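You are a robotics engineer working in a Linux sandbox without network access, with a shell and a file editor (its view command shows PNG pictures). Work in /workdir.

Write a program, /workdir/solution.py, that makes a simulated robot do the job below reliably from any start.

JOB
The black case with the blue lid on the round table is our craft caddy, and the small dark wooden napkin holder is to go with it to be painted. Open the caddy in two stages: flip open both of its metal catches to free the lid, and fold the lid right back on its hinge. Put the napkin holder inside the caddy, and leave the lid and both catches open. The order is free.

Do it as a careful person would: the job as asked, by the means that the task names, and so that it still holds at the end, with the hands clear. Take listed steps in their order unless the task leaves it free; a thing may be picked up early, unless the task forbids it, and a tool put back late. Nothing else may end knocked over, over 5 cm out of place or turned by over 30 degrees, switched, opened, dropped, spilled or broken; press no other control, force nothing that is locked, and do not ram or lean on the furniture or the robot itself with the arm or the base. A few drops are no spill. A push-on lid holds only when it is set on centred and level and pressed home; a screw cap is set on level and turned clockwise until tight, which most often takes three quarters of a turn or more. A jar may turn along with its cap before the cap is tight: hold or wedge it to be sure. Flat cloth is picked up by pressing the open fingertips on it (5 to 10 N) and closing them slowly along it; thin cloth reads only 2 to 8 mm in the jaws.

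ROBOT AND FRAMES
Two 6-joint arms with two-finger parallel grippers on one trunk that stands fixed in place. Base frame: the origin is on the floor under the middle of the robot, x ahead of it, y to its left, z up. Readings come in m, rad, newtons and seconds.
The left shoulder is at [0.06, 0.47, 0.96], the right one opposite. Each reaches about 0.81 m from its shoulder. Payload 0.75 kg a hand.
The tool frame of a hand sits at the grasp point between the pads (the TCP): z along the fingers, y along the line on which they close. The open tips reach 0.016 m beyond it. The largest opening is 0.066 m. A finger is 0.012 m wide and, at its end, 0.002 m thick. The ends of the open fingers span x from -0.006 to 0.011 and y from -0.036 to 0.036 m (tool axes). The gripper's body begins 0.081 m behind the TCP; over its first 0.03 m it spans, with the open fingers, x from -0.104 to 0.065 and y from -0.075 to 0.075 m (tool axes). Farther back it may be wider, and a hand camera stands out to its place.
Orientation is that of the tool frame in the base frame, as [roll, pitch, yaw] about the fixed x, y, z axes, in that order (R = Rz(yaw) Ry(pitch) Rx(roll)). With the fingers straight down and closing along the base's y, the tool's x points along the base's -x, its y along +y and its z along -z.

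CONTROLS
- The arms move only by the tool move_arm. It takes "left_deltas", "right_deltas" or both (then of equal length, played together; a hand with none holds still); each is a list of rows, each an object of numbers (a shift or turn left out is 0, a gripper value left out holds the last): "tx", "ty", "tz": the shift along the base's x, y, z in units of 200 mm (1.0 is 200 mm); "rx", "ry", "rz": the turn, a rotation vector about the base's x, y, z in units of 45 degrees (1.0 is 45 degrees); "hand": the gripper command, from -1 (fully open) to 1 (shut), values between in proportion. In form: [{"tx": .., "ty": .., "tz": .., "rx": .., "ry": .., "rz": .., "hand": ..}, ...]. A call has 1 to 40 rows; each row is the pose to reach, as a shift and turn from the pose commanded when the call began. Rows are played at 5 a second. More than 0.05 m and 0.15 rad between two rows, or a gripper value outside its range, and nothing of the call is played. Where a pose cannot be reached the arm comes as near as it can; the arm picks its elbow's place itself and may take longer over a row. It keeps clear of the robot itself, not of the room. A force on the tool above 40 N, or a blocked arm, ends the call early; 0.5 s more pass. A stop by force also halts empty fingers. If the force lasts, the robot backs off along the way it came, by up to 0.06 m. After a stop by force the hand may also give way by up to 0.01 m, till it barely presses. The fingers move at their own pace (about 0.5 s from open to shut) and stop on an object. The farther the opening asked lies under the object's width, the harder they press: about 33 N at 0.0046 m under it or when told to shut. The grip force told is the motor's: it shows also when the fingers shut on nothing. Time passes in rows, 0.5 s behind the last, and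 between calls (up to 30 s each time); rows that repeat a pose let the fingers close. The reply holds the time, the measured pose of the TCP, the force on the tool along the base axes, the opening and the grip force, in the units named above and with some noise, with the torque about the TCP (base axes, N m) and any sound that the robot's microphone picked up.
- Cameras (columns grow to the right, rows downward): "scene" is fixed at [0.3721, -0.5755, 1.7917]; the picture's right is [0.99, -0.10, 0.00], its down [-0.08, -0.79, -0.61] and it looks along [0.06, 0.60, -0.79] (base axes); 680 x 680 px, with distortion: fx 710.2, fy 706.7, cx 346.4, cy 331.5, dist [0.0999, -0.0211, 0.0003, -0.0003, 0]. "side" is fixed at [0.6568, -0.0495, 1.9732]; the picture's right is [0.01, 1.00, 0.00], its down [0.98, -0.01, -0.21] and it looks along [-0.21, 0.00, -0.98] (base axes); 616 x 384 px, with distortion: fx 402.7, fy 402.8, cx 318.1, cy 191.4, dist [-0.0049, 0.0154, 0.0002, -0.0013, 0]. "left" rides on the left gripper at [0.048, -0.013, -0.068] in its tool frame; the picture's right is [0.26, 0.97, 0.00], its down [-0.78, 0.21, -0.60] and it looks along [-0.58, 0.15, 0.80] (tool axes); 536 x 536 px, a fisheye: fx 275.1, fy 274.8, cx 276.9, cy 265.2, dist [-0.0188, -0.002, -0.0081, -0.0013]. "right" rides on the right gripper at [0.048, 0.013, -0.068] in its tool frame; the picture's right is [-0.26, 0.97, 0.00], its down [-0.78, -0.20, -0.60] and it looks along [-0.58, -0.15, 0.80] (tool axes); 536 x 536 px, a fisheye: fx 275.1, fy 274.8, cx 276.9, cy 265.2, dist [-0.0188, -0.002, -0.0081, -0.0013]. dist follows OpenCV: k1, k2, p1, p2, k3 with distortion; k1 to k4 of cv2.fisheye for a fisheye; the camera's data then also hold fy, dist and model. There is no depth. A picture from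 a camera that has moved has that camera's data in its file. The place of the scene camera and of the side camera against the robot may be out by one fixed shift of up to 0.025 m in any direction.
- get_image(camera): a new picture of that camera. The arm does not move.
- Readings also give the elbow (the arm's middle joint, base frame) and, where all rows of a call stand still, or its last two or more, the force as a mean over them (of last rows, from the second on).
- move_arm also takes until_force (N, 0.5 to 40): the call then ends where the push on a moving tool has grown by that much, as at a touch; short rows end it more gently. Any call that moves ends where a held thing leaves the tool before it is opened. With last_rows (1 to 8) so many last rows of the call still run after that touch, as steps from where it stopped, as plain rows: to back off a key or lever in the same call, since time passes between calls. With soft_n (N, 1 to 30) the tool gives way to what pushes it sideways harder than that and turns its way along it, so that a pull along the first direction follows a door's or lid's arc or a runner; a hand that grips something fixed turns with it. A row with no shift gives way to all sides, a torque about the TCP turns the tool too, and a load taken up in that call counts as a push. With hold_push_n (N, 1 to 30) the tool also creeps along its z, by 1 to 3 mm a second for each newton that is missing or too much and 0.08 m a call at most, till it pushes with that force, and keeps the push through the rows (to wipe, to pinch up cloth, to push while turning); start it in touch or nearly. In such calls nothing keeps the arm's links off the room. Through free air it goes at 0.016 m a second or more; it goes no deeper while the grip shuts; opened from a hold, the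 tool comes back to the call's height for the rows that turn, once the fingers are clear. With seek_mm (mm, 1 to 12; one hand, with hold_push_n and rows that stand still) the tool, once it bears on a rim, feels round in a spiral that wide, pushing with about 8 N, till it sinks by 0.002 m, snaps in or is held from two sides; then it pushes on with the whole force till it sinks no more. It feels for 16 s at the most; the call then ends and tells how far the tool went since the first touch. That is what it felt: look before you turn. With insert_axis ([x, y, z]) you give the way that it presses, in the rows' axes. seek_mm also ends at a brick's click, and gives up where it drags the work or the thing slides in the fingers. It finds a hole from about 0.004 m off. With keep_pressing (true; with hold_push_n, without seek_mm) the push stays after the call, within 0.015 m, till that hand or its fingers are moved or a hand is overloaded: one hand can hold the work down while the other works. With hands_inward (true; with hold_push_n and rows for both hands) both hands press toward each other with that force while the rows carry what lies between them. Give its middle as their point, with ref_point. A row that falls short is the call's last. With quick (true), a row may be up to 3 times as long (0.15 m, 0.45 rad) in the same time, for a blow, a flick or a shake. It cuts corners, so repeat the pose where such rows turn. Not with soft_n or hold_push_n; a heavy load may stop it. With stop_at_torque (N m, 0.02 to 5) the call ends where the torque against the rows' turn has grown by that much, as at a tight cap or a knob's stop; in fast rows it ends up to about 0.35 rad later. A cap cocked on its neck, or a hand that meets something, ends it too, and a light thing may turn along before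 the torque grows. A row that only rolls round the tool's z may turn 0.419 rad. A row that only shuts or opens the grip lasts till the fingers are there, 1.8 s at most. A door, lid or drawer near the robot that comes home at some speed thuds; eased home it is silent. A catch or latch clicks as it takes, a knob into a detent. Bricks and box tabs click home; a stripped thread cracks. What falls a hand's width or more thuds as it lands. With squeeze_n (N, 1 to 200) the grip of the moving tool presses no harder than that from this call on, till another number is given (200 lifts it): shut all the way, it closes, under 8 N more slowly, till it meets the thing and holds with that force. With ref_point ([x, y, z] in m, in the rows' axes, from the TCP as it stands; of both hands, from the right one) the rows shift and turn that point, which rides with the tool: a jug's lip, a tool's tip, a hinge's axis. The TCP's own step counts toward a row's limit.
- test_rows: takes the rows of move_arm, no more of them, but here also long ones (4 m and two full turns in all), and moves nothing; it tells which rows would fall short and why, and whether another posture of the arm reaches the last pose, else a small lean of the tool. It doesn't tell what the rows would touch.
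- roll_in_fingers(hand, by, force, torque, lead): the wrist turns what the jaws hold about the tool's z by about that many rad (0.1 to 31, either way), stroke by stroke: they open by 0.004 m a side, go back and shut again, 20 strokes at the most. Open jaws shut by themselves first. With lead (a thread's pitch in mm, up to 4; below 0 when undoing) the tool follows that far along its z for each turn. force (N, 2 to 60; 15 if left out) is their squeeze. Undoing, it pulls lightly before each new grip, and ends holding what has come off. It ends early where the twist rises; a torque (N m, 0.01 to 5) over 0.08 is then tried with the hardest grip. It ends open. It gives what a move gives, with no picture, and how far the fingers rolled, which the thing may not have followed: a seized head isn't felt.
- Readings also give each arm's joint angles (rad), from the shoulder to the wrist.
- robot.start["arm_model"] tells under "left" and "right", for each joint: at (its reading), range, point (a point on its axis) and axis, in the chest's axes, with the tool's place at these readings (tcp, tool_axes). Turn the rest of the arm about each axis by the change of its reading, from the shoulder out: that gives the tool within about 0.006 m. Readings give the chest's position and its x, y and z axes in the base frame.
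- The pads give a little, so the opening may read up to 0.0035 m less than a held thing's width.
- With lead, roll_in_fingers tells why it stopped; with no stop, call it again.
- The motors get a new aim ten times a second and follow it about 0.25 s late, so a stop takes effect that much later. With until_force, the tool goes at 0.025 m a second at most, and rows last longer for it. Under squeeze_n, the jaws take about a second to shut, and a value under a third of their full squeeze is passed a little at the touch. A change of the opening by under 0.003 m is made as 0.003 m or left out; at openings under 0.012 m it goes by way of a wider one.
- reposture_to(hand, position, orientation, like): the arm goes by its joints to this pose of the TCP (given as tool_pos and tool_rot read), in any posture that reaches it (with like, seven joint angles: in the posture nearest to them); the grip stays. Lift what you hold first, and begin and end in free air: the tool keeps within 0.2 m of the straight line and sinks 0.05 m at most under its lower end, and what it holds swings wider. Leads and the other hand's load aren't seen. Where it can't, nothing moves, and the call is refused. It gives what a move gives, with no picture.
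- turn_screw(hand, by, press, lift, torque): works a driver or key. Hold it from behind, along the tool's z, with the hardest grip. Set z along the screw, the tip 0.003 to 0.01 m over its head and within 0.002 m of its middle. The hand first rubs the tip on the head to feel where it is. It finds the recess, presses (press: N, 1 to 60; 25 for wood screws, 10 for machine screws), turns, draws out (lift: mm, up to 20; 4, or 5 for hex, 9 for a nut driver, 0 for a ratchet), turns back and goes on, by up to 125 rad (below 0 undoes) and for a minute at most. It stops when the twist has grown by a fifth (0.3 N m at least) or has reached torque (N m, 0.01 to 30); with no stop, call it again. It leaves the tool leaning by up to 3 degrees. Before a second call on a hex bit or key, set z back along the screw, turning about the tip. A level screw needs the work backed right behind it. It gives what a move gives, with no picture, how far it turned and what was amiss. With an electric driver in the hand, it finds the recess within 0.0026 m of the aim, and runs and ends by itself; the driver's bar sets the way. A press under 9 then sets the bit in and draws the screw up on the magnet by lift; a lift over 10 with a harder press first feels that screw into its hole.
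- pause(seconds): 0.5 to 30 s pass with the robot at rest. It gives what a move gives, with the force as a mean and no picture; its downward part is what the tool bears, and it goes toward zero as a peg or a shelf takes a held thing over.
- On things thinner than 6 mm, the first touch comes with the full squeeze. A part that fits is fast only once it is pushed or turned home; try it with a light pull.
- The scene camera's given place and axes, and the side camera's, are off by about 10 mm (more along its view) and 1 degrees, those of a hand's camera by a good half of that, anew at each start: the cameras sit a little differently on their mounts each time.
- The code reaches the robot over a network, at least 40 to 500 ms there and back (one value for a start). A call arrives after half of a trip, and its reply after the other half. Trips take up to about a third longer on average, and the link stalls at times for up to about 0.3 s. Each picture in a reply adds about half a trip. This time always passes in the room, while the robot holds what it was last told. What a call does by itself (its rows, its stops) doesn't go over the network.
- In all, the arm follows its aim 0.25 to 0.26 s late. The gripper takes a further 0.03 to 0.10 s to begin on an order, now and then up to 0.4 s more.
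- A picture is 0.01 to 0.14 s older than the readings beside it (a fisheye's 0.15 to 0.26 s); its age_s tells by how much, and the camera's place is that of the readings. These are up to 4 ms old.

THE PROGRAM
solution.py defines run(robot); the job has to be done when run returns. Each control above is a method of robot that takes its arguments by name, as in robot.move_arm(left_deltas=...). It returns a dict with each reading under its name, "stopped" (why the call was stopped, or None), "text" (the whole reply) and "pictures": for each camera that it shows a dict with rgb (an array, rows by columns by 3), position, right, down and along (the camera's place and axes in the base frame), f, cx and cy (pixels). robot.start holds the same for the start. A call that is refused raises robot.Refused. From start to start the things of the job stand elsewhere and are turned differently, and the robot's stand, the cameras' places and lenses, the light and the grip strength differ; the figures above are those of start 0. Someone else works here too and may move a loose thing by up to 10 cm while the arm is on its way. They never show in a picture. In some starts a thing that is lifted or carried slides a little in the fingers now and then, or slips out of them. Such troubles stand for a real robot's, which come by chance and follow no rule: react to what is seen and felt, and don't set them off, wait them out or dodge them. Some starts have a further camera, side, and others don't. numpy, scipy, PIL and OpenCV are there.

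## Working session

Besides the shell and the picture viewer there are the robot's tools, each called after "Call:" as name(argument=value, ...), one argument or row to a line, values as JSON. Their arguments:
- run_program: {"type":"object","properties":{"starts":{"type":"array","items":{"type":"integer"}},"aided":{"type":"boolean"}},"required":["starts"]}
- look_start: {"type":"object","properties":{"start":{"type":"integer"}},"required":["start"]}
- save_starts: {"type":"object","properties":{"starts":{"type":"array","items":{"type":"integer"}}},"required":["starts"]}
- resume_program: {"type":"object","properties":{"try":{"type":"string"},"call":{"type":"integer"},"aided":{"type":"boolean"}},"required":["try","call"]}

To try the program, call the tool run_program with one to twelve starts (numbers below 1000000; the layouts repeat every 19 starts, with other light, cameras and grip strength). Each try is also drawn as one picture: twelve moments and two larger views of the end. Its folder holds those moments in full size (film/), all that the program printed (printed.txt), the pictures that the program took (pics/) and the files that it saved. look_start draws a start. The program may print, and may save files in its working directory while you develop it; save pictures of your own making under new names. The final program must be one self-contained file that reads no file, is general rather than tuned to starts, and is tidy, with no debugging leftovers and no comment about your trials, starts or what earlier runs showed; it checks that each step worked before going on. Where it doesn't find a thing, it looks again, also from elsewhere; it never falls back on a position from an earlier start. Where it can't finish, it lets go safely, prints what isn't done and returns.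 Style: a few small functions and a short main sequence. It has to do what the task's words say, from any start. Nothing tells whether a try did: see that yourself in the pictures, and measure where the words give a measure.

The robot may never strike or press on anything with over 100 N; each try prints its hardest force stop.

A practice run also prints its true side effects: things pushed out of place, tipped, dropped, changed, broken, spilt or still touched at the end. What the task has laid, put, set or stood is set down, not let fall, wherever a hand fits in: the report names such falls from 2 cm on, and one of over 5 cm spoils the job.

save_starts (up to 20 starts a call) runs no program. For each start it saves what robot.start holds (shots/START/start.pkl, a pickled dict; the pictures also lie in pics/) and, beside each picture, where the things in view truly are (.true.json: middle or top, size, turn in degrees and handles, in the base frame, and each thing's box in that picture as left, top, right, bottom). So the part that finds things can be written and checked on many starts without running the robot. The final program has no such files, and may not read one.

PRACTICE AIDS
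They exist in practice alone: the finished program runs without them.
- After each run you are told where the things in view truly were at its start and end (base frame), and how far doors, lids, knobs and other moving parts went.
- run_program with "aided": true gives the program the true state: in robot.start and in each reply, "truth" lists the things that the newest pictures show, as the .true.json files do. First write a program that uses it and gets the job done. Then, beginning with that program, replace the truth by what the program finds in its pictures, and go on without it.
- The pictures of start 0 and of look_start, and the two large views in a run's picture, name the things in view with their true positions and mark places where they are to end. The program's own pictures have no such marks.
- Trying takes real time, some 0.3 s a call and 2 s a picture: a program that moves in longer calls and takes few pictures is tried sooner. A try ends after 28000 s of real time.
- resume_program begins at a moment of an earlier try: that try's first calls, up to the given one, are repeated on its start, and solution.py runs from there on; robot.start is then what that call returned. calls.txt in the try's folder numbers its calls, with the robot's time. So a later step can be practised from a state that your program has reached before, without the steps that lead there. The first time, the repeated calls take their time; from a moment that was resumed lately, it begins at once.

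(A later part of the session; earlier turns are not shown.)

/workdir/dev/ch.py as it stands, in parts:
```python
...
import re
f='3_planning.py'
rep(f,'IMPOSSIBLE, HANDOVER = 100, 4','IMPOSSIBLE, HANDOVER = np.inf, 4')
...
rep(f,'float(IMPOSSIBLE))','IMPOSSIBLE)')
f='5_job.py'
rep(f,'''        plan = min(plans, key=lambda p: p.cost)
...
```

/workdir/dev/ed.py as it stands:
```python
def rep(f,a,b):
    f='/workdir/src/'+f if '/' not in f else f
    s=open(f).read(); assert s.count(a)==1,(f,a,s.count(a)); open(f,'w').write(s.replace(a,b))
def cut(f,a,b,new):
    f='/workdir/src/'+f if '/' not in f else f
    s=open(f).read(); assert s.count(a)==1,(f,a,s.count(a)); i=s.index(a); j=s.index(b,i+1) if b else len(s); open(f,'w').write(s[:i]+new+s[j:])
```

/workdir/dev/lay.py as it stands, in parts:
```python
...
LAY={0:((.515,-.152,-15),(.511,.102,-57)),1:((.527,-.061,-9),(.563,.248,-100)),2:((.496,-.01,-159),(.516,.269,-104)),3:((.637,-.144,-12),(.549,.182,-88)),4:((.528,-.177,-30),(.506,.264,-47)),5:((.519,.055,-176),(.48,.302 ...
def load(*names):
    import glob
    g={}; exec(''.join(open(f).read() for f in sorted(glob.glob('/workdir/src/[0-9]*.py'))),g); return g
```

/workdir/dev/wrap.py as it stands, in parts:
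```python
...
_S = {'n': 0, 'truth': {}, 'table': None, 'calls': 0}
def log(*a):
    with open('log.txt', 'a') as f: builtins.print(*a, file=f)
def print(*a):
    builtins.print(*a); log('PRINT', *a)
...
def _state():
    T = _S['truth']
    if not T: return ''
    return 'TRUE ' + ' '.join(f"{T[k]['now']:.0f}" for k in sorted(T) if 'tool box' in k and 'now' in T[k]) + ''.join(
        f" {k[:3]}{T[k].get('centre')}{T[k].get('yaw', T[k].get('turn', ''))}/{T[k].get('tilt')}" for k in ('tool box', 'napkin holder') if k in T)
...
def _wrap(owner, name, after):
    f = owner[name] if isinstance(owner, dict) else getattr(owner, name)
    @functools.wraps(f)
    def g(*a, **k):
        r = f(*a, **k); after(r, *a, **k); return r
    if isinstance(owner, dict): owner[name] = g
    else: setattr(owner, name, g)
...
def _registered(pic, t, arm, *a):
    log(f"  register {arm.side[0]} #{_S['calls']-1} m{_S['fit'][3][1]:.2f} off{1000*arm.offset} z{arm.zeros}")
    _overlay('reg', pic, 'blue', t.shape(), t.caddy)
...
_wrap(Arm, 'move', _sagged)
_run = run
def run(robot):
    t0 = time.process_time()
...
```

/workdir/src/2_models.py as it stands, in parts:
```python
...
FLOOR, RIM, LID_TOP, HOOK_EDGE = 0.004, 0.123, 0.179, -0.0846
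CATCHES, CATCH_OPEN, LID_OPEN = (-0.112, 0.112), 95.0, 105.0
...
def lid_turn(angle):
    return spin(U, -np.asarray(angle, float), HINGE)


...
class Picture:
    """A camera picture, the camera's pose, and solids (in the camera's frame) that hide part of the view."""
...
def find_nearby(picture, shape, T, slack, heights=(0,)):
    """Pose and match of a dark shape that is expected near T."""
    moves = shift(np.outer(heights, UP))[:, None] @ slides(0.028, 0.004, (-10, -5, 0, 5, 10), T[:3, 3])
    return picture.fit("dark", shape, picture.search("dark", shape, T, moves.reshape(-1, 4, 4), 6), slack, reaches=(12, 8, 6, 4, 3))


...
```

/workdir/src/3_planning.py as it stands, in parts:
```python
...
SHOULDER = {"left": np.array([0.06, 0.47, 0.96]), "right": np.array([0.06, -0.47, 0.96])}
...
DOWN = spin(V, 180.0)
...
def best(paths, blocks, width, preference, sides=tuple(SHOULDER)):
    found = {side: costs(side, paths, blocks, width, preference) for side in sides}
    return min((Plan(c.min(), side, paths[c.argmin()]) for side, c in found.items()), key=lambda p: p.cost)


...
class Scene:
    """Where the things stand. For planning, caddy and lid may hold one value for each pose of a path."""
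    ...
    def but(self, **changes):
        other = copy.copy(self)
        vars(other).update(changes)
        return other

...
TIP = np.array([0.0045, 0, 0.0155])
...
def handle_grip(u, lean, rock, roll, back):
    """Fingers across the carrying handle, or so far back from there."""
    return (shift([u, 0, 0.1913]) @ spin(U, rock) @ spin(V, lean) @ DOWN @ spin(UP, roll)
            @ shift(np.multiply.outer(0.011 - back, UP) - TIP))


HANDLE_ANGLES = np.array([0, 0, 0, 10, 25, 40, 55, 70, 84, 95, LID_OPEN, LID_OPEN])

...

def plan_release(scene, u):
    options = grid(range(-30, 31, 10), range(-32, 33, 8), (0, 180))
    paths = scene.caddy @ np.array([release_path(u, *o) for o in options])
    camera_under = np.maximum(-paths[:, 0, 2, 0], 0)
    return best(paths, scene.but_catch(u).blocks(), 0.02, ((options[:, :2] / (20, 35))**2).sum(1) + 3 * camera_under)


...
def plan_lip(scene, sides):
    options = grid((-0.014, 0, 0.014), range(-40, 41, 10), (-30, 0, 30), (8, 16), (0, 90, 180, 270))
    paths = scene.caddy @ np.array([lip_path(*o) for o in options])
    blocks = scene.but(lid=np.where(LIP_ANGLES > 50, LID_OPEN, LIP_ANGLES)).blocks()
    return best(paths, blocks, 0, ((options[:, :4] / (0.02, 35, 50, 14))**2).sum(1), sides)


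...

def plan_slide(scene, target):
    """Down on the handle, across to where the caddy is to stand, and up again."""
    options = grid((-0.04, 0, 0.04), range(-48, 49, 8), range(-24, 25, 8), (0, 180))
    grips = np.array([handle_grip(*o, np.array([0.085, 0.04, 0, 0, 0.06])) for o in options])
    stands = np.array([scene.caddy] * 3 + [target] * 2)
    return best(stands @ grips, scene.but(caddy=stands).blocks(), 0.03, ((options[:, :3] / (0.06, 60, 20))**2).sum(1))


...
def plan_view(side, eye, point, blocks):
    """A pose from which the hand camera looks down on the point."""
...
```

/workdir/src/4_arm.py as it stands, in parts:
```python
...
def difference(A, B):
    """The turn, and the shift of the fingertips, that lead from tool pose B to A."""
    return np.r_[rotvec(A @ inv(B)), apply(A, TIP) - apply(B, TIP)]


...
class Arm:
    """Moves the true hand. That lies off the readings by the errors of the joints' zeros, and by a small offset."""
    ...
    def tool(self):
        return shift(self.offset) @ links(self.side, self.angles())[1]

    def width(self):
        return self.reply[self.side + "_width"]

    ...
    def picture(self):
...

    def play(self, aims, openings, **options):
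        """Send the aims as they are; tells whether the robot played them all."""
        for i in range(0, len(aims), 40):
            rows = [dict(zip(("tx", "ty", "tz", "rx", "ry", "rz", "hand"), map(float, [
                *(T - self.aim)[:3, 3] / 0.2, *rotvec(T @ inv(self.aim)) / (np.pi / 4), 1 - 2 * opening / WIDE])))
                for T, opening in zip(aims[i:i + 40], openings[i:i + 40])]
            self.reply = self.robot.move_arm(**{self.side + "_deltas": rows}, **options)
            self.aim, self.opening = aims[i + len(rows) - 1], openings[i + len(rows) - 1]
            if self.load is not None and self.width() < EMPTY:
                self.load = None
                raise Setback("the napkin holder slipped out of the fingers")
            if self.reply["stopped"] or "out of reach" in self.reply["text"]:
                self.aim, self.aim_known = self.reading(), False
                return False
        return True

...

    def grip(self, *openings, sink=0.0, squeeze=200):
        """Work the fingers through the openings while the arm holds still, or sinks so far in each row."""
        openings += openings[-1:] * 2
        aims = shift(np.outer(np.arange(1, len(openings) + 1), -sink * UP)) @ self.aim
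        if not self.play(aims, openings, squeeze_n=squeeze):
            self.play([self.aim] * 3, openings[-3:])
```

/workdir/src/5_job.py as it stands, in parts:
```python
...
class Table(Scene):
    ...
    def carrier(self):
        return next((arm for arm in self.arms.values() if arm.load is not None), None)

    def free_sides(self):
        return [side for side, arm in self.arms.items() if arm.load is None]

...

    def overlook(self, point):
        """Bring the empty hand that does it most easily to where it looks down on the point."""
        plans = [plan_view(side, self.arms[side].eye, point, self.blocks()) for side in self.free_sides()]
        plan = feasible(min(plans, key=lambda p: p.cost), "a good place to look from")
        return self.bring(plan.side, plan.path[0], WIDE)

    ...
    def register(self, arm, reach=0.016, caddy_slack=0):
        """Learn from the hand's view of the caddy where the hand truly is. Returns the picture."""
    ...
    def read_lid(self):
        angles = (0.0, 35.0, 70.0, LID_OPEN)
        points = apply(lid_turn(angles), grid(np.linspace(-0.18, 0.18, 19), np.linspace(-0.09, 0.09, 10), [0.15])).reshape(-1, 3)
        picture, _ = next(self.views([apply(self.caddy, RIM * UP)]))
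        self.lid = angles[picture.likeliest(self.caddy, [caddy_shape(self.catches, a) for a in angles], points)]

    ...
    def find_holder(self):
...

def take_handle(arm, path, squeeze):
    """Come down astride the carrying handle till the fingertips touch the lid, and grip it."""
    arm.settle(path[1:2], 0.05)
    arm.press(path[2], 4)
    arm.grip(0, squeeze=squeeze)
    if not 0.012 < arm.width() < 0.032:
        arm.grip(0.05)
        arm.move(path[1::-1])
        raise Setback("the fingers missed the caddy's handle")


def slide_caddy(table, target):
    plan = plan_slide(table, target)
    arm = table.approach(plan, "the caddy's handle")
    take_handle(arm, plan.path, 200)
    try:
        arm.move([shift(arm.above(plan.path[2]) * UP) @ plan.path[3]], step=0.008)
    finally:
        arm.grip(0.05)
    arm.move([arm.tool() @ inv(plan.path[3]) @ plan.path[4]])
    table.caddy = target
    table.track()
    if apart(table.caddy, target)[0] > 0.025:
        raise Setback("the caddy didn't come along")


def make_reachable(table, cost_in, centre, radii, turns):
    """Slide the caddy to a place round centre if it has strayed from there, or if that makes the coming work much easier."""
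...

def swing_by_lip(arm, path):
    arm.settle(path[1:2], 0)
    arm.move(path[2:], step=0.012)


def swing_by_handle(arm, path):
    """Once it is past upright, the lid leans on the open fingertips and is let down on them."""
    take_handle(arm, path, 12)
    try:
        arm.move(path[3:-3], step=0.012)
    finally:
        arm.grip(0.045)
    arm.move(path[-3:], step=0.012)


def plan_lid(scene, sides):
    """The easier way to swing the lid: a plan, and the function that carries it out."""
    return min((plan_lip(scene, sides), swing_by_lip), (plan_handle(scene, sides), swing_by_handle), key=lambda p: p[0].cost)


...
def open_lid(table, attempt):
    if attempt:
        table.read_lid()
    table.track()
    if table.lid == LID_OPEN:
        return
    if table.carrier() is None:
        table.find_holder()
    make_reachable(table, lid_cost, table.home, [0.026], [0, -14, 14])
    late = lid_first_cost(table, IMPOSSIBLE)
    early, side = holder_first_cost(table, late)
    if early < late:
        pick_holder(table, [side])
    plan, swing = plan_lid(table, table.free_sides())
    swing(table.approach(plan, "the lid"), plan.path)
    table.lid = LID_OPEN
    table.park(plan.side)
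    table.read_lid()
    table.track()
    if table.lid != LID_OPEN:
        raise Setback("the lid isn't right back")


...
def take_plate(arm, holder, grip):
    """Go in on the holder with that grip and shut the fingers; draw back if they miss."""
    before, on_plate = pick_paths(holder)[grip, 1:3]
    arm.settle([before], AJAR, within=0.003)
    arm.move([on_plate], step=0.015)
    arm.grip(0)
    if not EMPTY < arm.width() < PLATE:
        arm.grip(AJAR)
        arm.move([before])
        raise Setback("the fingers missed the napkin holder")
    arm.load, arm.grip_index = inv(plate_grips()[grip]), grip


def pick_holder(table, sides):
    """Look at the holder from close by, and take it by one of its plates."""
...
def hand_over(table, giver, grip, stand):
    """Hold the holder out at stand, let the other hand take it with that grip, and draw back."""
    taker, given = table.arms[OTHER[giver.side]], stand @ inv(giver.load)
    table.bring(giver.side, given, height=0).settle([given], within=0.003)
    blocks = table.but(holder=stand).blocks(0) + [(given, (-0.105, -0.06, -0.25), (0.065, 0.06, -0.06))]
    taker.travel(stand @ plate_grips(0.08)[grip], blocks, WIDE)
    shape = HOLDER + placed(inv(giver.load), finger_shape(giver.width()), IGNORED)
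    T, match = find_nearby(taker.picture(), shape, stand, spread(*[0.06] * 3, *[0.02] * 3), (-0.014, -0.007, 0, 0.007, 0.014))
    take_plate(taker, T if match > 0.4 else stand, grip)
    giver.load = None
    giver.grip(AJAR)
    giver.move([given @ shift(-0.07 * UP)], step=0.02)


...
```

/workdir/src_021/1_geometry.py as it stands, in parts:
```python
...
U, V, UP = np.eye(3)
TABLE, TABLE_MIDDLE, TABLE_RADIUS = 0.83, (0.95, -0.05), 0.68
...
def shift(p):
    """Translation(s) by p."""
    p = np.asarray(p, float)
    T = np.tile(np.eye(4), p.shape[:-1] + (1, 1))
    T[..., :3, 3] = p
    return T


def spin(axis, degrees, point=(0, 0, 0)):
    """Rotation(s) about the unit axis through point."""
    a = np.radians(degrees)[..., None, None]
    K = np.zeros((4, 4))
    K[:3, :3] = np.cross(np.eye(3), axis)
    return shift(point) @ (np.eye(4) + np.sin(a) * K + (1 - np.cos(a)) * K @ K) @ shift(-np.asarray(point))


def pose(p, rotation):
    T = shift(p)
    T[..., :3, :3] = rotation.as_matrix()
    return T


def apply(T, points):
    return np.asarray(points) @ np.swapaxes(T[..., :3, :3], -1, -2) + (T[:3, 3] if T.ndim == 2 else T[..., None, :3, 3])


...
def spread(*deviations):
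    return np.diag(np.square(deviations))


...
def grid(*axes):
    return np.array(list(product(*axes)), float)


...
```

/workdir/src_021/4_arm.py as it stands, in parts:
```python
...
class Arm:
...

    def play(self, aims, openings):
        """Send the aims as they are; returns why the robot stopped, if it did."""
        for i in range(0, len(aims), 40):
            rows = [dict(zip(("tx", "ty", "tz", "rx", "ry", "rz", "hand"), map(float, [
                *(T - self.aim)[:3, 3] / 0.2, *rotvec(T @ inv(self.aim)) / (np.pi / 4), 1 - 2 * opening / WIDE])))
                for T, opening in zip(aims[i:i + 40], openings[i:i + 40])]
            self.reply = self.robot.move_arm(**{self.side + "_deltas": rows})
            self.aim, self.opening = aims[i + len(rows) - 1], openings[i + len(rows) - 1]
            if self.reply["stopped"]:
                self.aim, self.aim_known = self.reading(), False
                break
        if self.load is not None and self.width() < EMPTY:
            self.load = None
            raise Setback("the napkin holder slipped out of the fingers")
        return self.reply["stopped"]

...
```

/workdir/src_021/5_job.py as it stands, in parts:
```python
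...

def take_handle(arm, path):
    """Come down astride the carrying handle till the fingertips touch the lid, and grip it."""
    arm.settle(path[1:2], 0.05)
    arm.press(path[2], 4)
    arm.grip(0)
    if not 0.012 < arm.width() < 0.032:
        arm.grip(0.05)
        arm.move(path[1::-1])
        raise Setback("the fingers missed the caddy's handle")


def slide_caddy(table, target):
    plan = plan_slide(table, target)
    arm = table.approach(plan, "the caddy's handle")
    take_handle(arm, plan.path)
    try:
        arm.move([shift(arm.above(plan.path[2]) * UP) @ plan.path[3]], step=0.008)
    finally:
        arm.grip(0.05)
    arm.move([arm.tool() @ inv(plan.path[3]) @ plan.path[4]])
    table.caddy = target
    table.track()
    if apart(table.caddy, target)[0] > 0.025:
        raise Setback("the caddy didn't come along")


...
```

View /tmp/m.png

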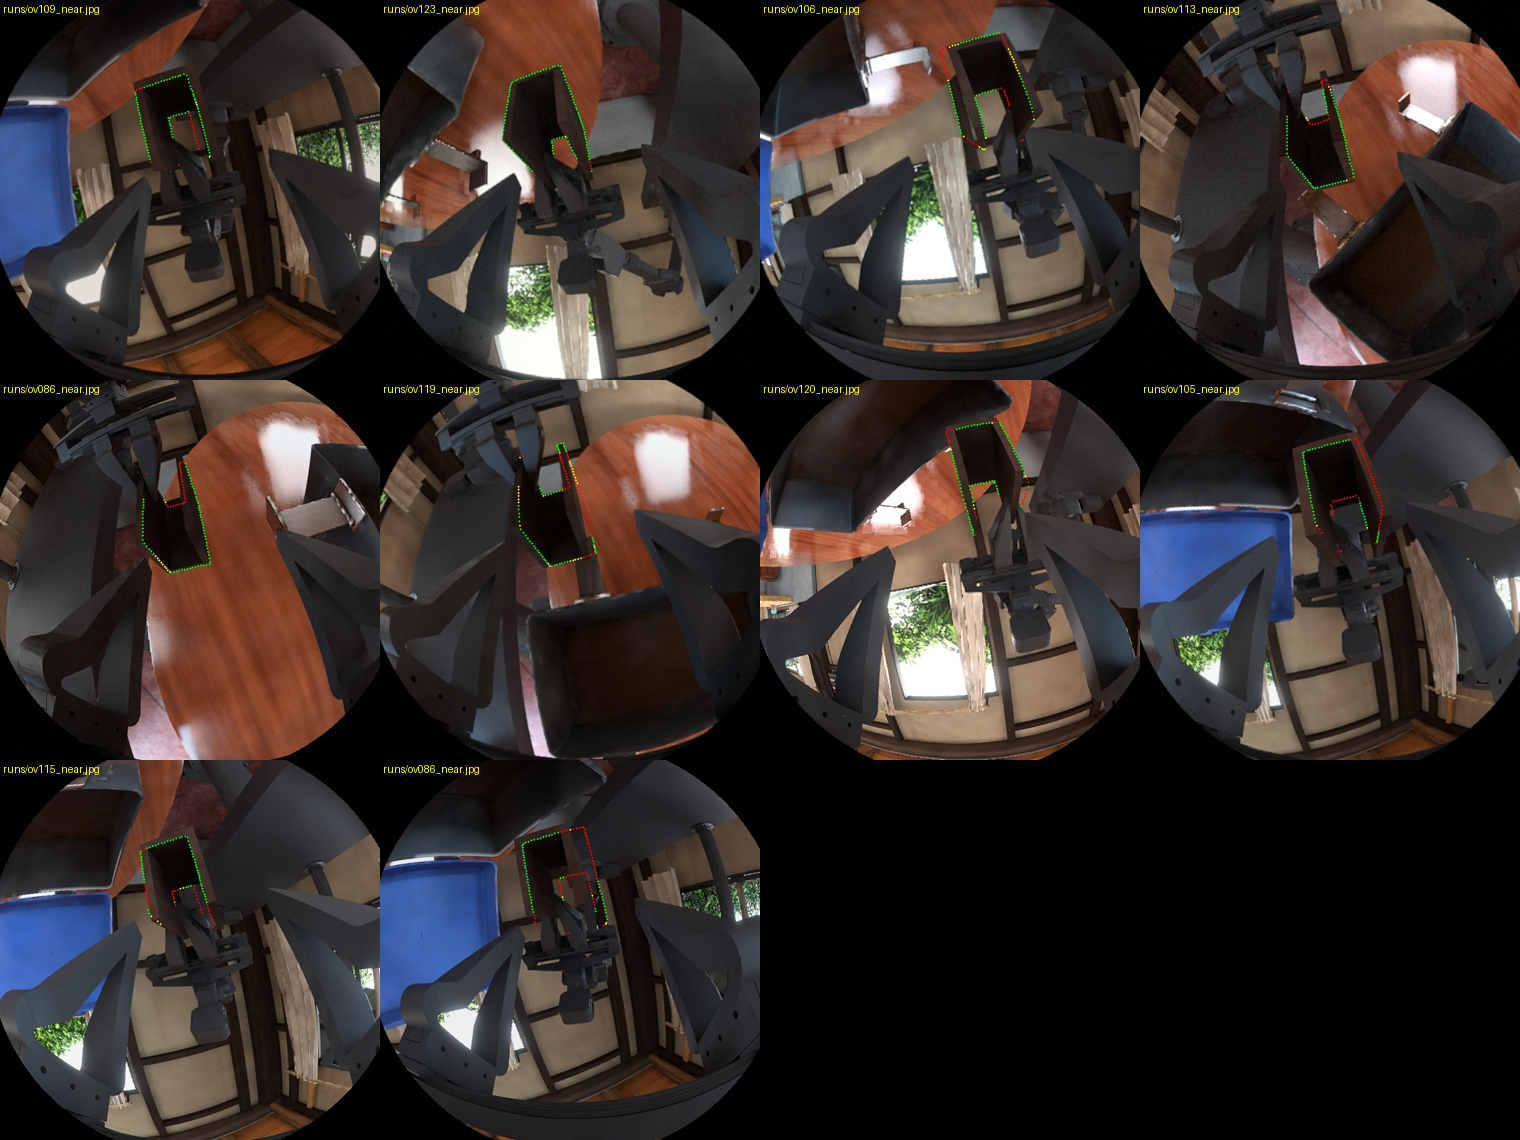

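```bash
cd /workdir/dev; cat > /tmp/e.py <<'EOF'
from ed import *
cut('3_planning.py','HANDLE_ANGLES = np','def plan_release','''HANDLE_ANGLES = np.array([0, 0, 0, 10, 25, 40, 55, 70, 83, 95, LID_OPEN, LID_OPEN])


def handle_path(u, lean, lean_end, lead, roll):
    """The lid swung by its handle to past its balance; from there on the hand only draws back."""
    rock = np.interp(HANDLE_ANGLES, [0, 40, 83, LID_OPEN], [-lead, 0, 0, 25])
    back = np.array([0.085, 0.04, 0, 0, 0, 0, 0, 0, 0, 0.006, 0.014, 0.05])
    return lid_turn(HANDLE_ANGLES) @ handle_grip(u, np.interp(HANDLE_ANGLES, [0, 83], [lean, lean_end]), rock, roll, back)


def push_path(angles, u, lean, outward, roll):
    """Shut fingertips against the inside of the lid's front edge while it stands at those angles."""
    tips = apply(lid_turn(angles), [(u, -0.08, 0.115)])[:, 0]
    tips[[0, -1], 2] += 0.05
    return shift(tips) @ spin(U, outward) @ spin(V, lean) @ DOWN @ spin(UP, roll) @ shift(-TIP)


''')
rep('3_planning.py','''def plan_slide(scene''','''def plan_push(scene, sides):
    angles = np.array([scene.lid - 15, scene.lid - 15, scene.lid, 80, 90, 100, 100])
    options = grid((-0.14, -0.06, 0, 0.06, 0.14), range(-60, 61, 15), range(-30, 91, 15), (0, 90, 180, 270))
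    paths = scene.caddy @ np.array([push_path(angles, *o) for o in options])
    blocks = scene.but(lid=np.maximum(angles + 4, scene.lid)).blocks()
    return best(paths, blocks, 0, ((options[:, :3] / (0.2, 60, 90))**2).sum(1), sides)


def plan_slide(scene''')
rep('5_job.py','def swing_by_lip(arm, path):','def swing_by_fingertips(arm, path):')
rep('5_job.py','''    return min((plan_lip(scene, sides), swing_by_lip),''','''    if scene.lid > 0:
        return plan_push(scene, sides), swing_by_fingertips
    return min((plan_lip(scene, sides), swing_by_fingertips),''')
rep('5_job.py','''angles = (0.0, 35.0, 70.0, LID_OPEN)''','''angles = (0.0, 55.0, 65.0, 75.0, 85.0, LID_OPEN)''')
rep('5_job.py','''    make_reachable(table, lid_cost, table.home, [0.026], [0, -14, 14])
''','''    if table.lid == 0:
        make_reachable(table, lid_cost, table.home, [0.026], [0, -14, 14])
''')
rep('5_job.py','take_handle(arm, path, 12)','take_handle(arm, path)')
rep('5_job.py','take_handle(arm, plan.path, 200)','take_handle(arm, plan.path)')
rep('5_job.py','def take_handle(arm, path, squeeze):','def take_handle(arm, path):')
rep('5_job.py','arm.grip(0, squeeze=squeeze)','arm.grip(0)')
rep('4_arm.py',', sink=0.0, squeeze=200):',', sink=0.0):')
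rep('4_arm.py','self.play(aims, openings, squeeze_n=squeeze)','self.play(aims, openings)')
rep('4_arm.py','def play(self, aims, openings, **options):','def play(self, aims, openings):')
rep('4_arm.py','rows}, **options)','rows})')
rep('/workdir/dev/wrap.py','swing_by_lip','swing_by_fingertips')
EOF
./py /tmp/e.py && ./py p5.py 2 5 7 9 11 13 14 16 17 18 12
```

```text
 2 slide[-38  32]t0c0.7s1.0 3.4l/0.6l 1.9r/0.2l slide[0 0]t0c0.1s1.0 late2.1 earlyinf handle0.8r pick4.9left 19s
 5 slide[-70  26]t-0c0.2s1.2 2.0l/0.6l 0.2l/0.2l slide[0 0]t-14c0.0s0.9 late1.4 earlyinf fingertips1.2l pick1.1left 25s
 7 slide[-117  -43]t0c0.0s0.3 1.6r/1.6r 0.0r/0.2r slide[0 0]t0c0.0s0.3 late3.3 earlyinf handle0.7r pick10.4left 38s
 9 slide[-38 -32]t-0c1.6s0.2 1.0r/5.1r 0.0r/0.8r slide[0 0]t-0c0.3s0.1 late2.4 earlyinf handle0.2r pick9.1left 37s
11 slide[-50 -87]t-0c0.0s0.4 2.6r/1.0r 0.0r/0.2r slide[0 0]t-14c0.0s0.4 late2.9 earlyinf handle0.7r pick8.8left 48s
13 slide[-94 -34]t0c0.1s1.0 2.6r/0.2r 1.5l/0.5r slide[-26   0]t-14c0.5s1.0 late2.0 earlyinf fingertips1.8l pick0.5left 26s
14 slide[ -63 -108]t0c0.9s1.9 4.3r/1.0r 0.3r/0.2r slide[-13 -23]t-14c0.4s1.9 late1.6 earlyinf handle0.5l pick4.2left 29s
16 slide[-50 -87]t-0c0.8s0.3 1.2r/4.4r 0.0r/0.6r slide[0 0]t-0c0.1s0.3 late2.5 earlyinf handle0.3r pick9.0left 38s
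17 slide[-141   51]t0c1.1s4.9 2.1l/0.6l 0.2l/0.2l slide[-5 26]t-14c0.2s2.1 late4.3 early7.2 fingertips3.7l pick2.4left 37s
18 slide[-115  -96]t-0c0.7s1.0 3.1r/1.5r 0.0r/0.2r slide[-26   0]t-14c0.2s0.9 late3.5 earlyinf handle1.3r pick8.8left 37s
12 1.4l/0.3l 0.7r/0.3r late2.0 earlyinf fingertips1.2r pick3.3left 3s
```

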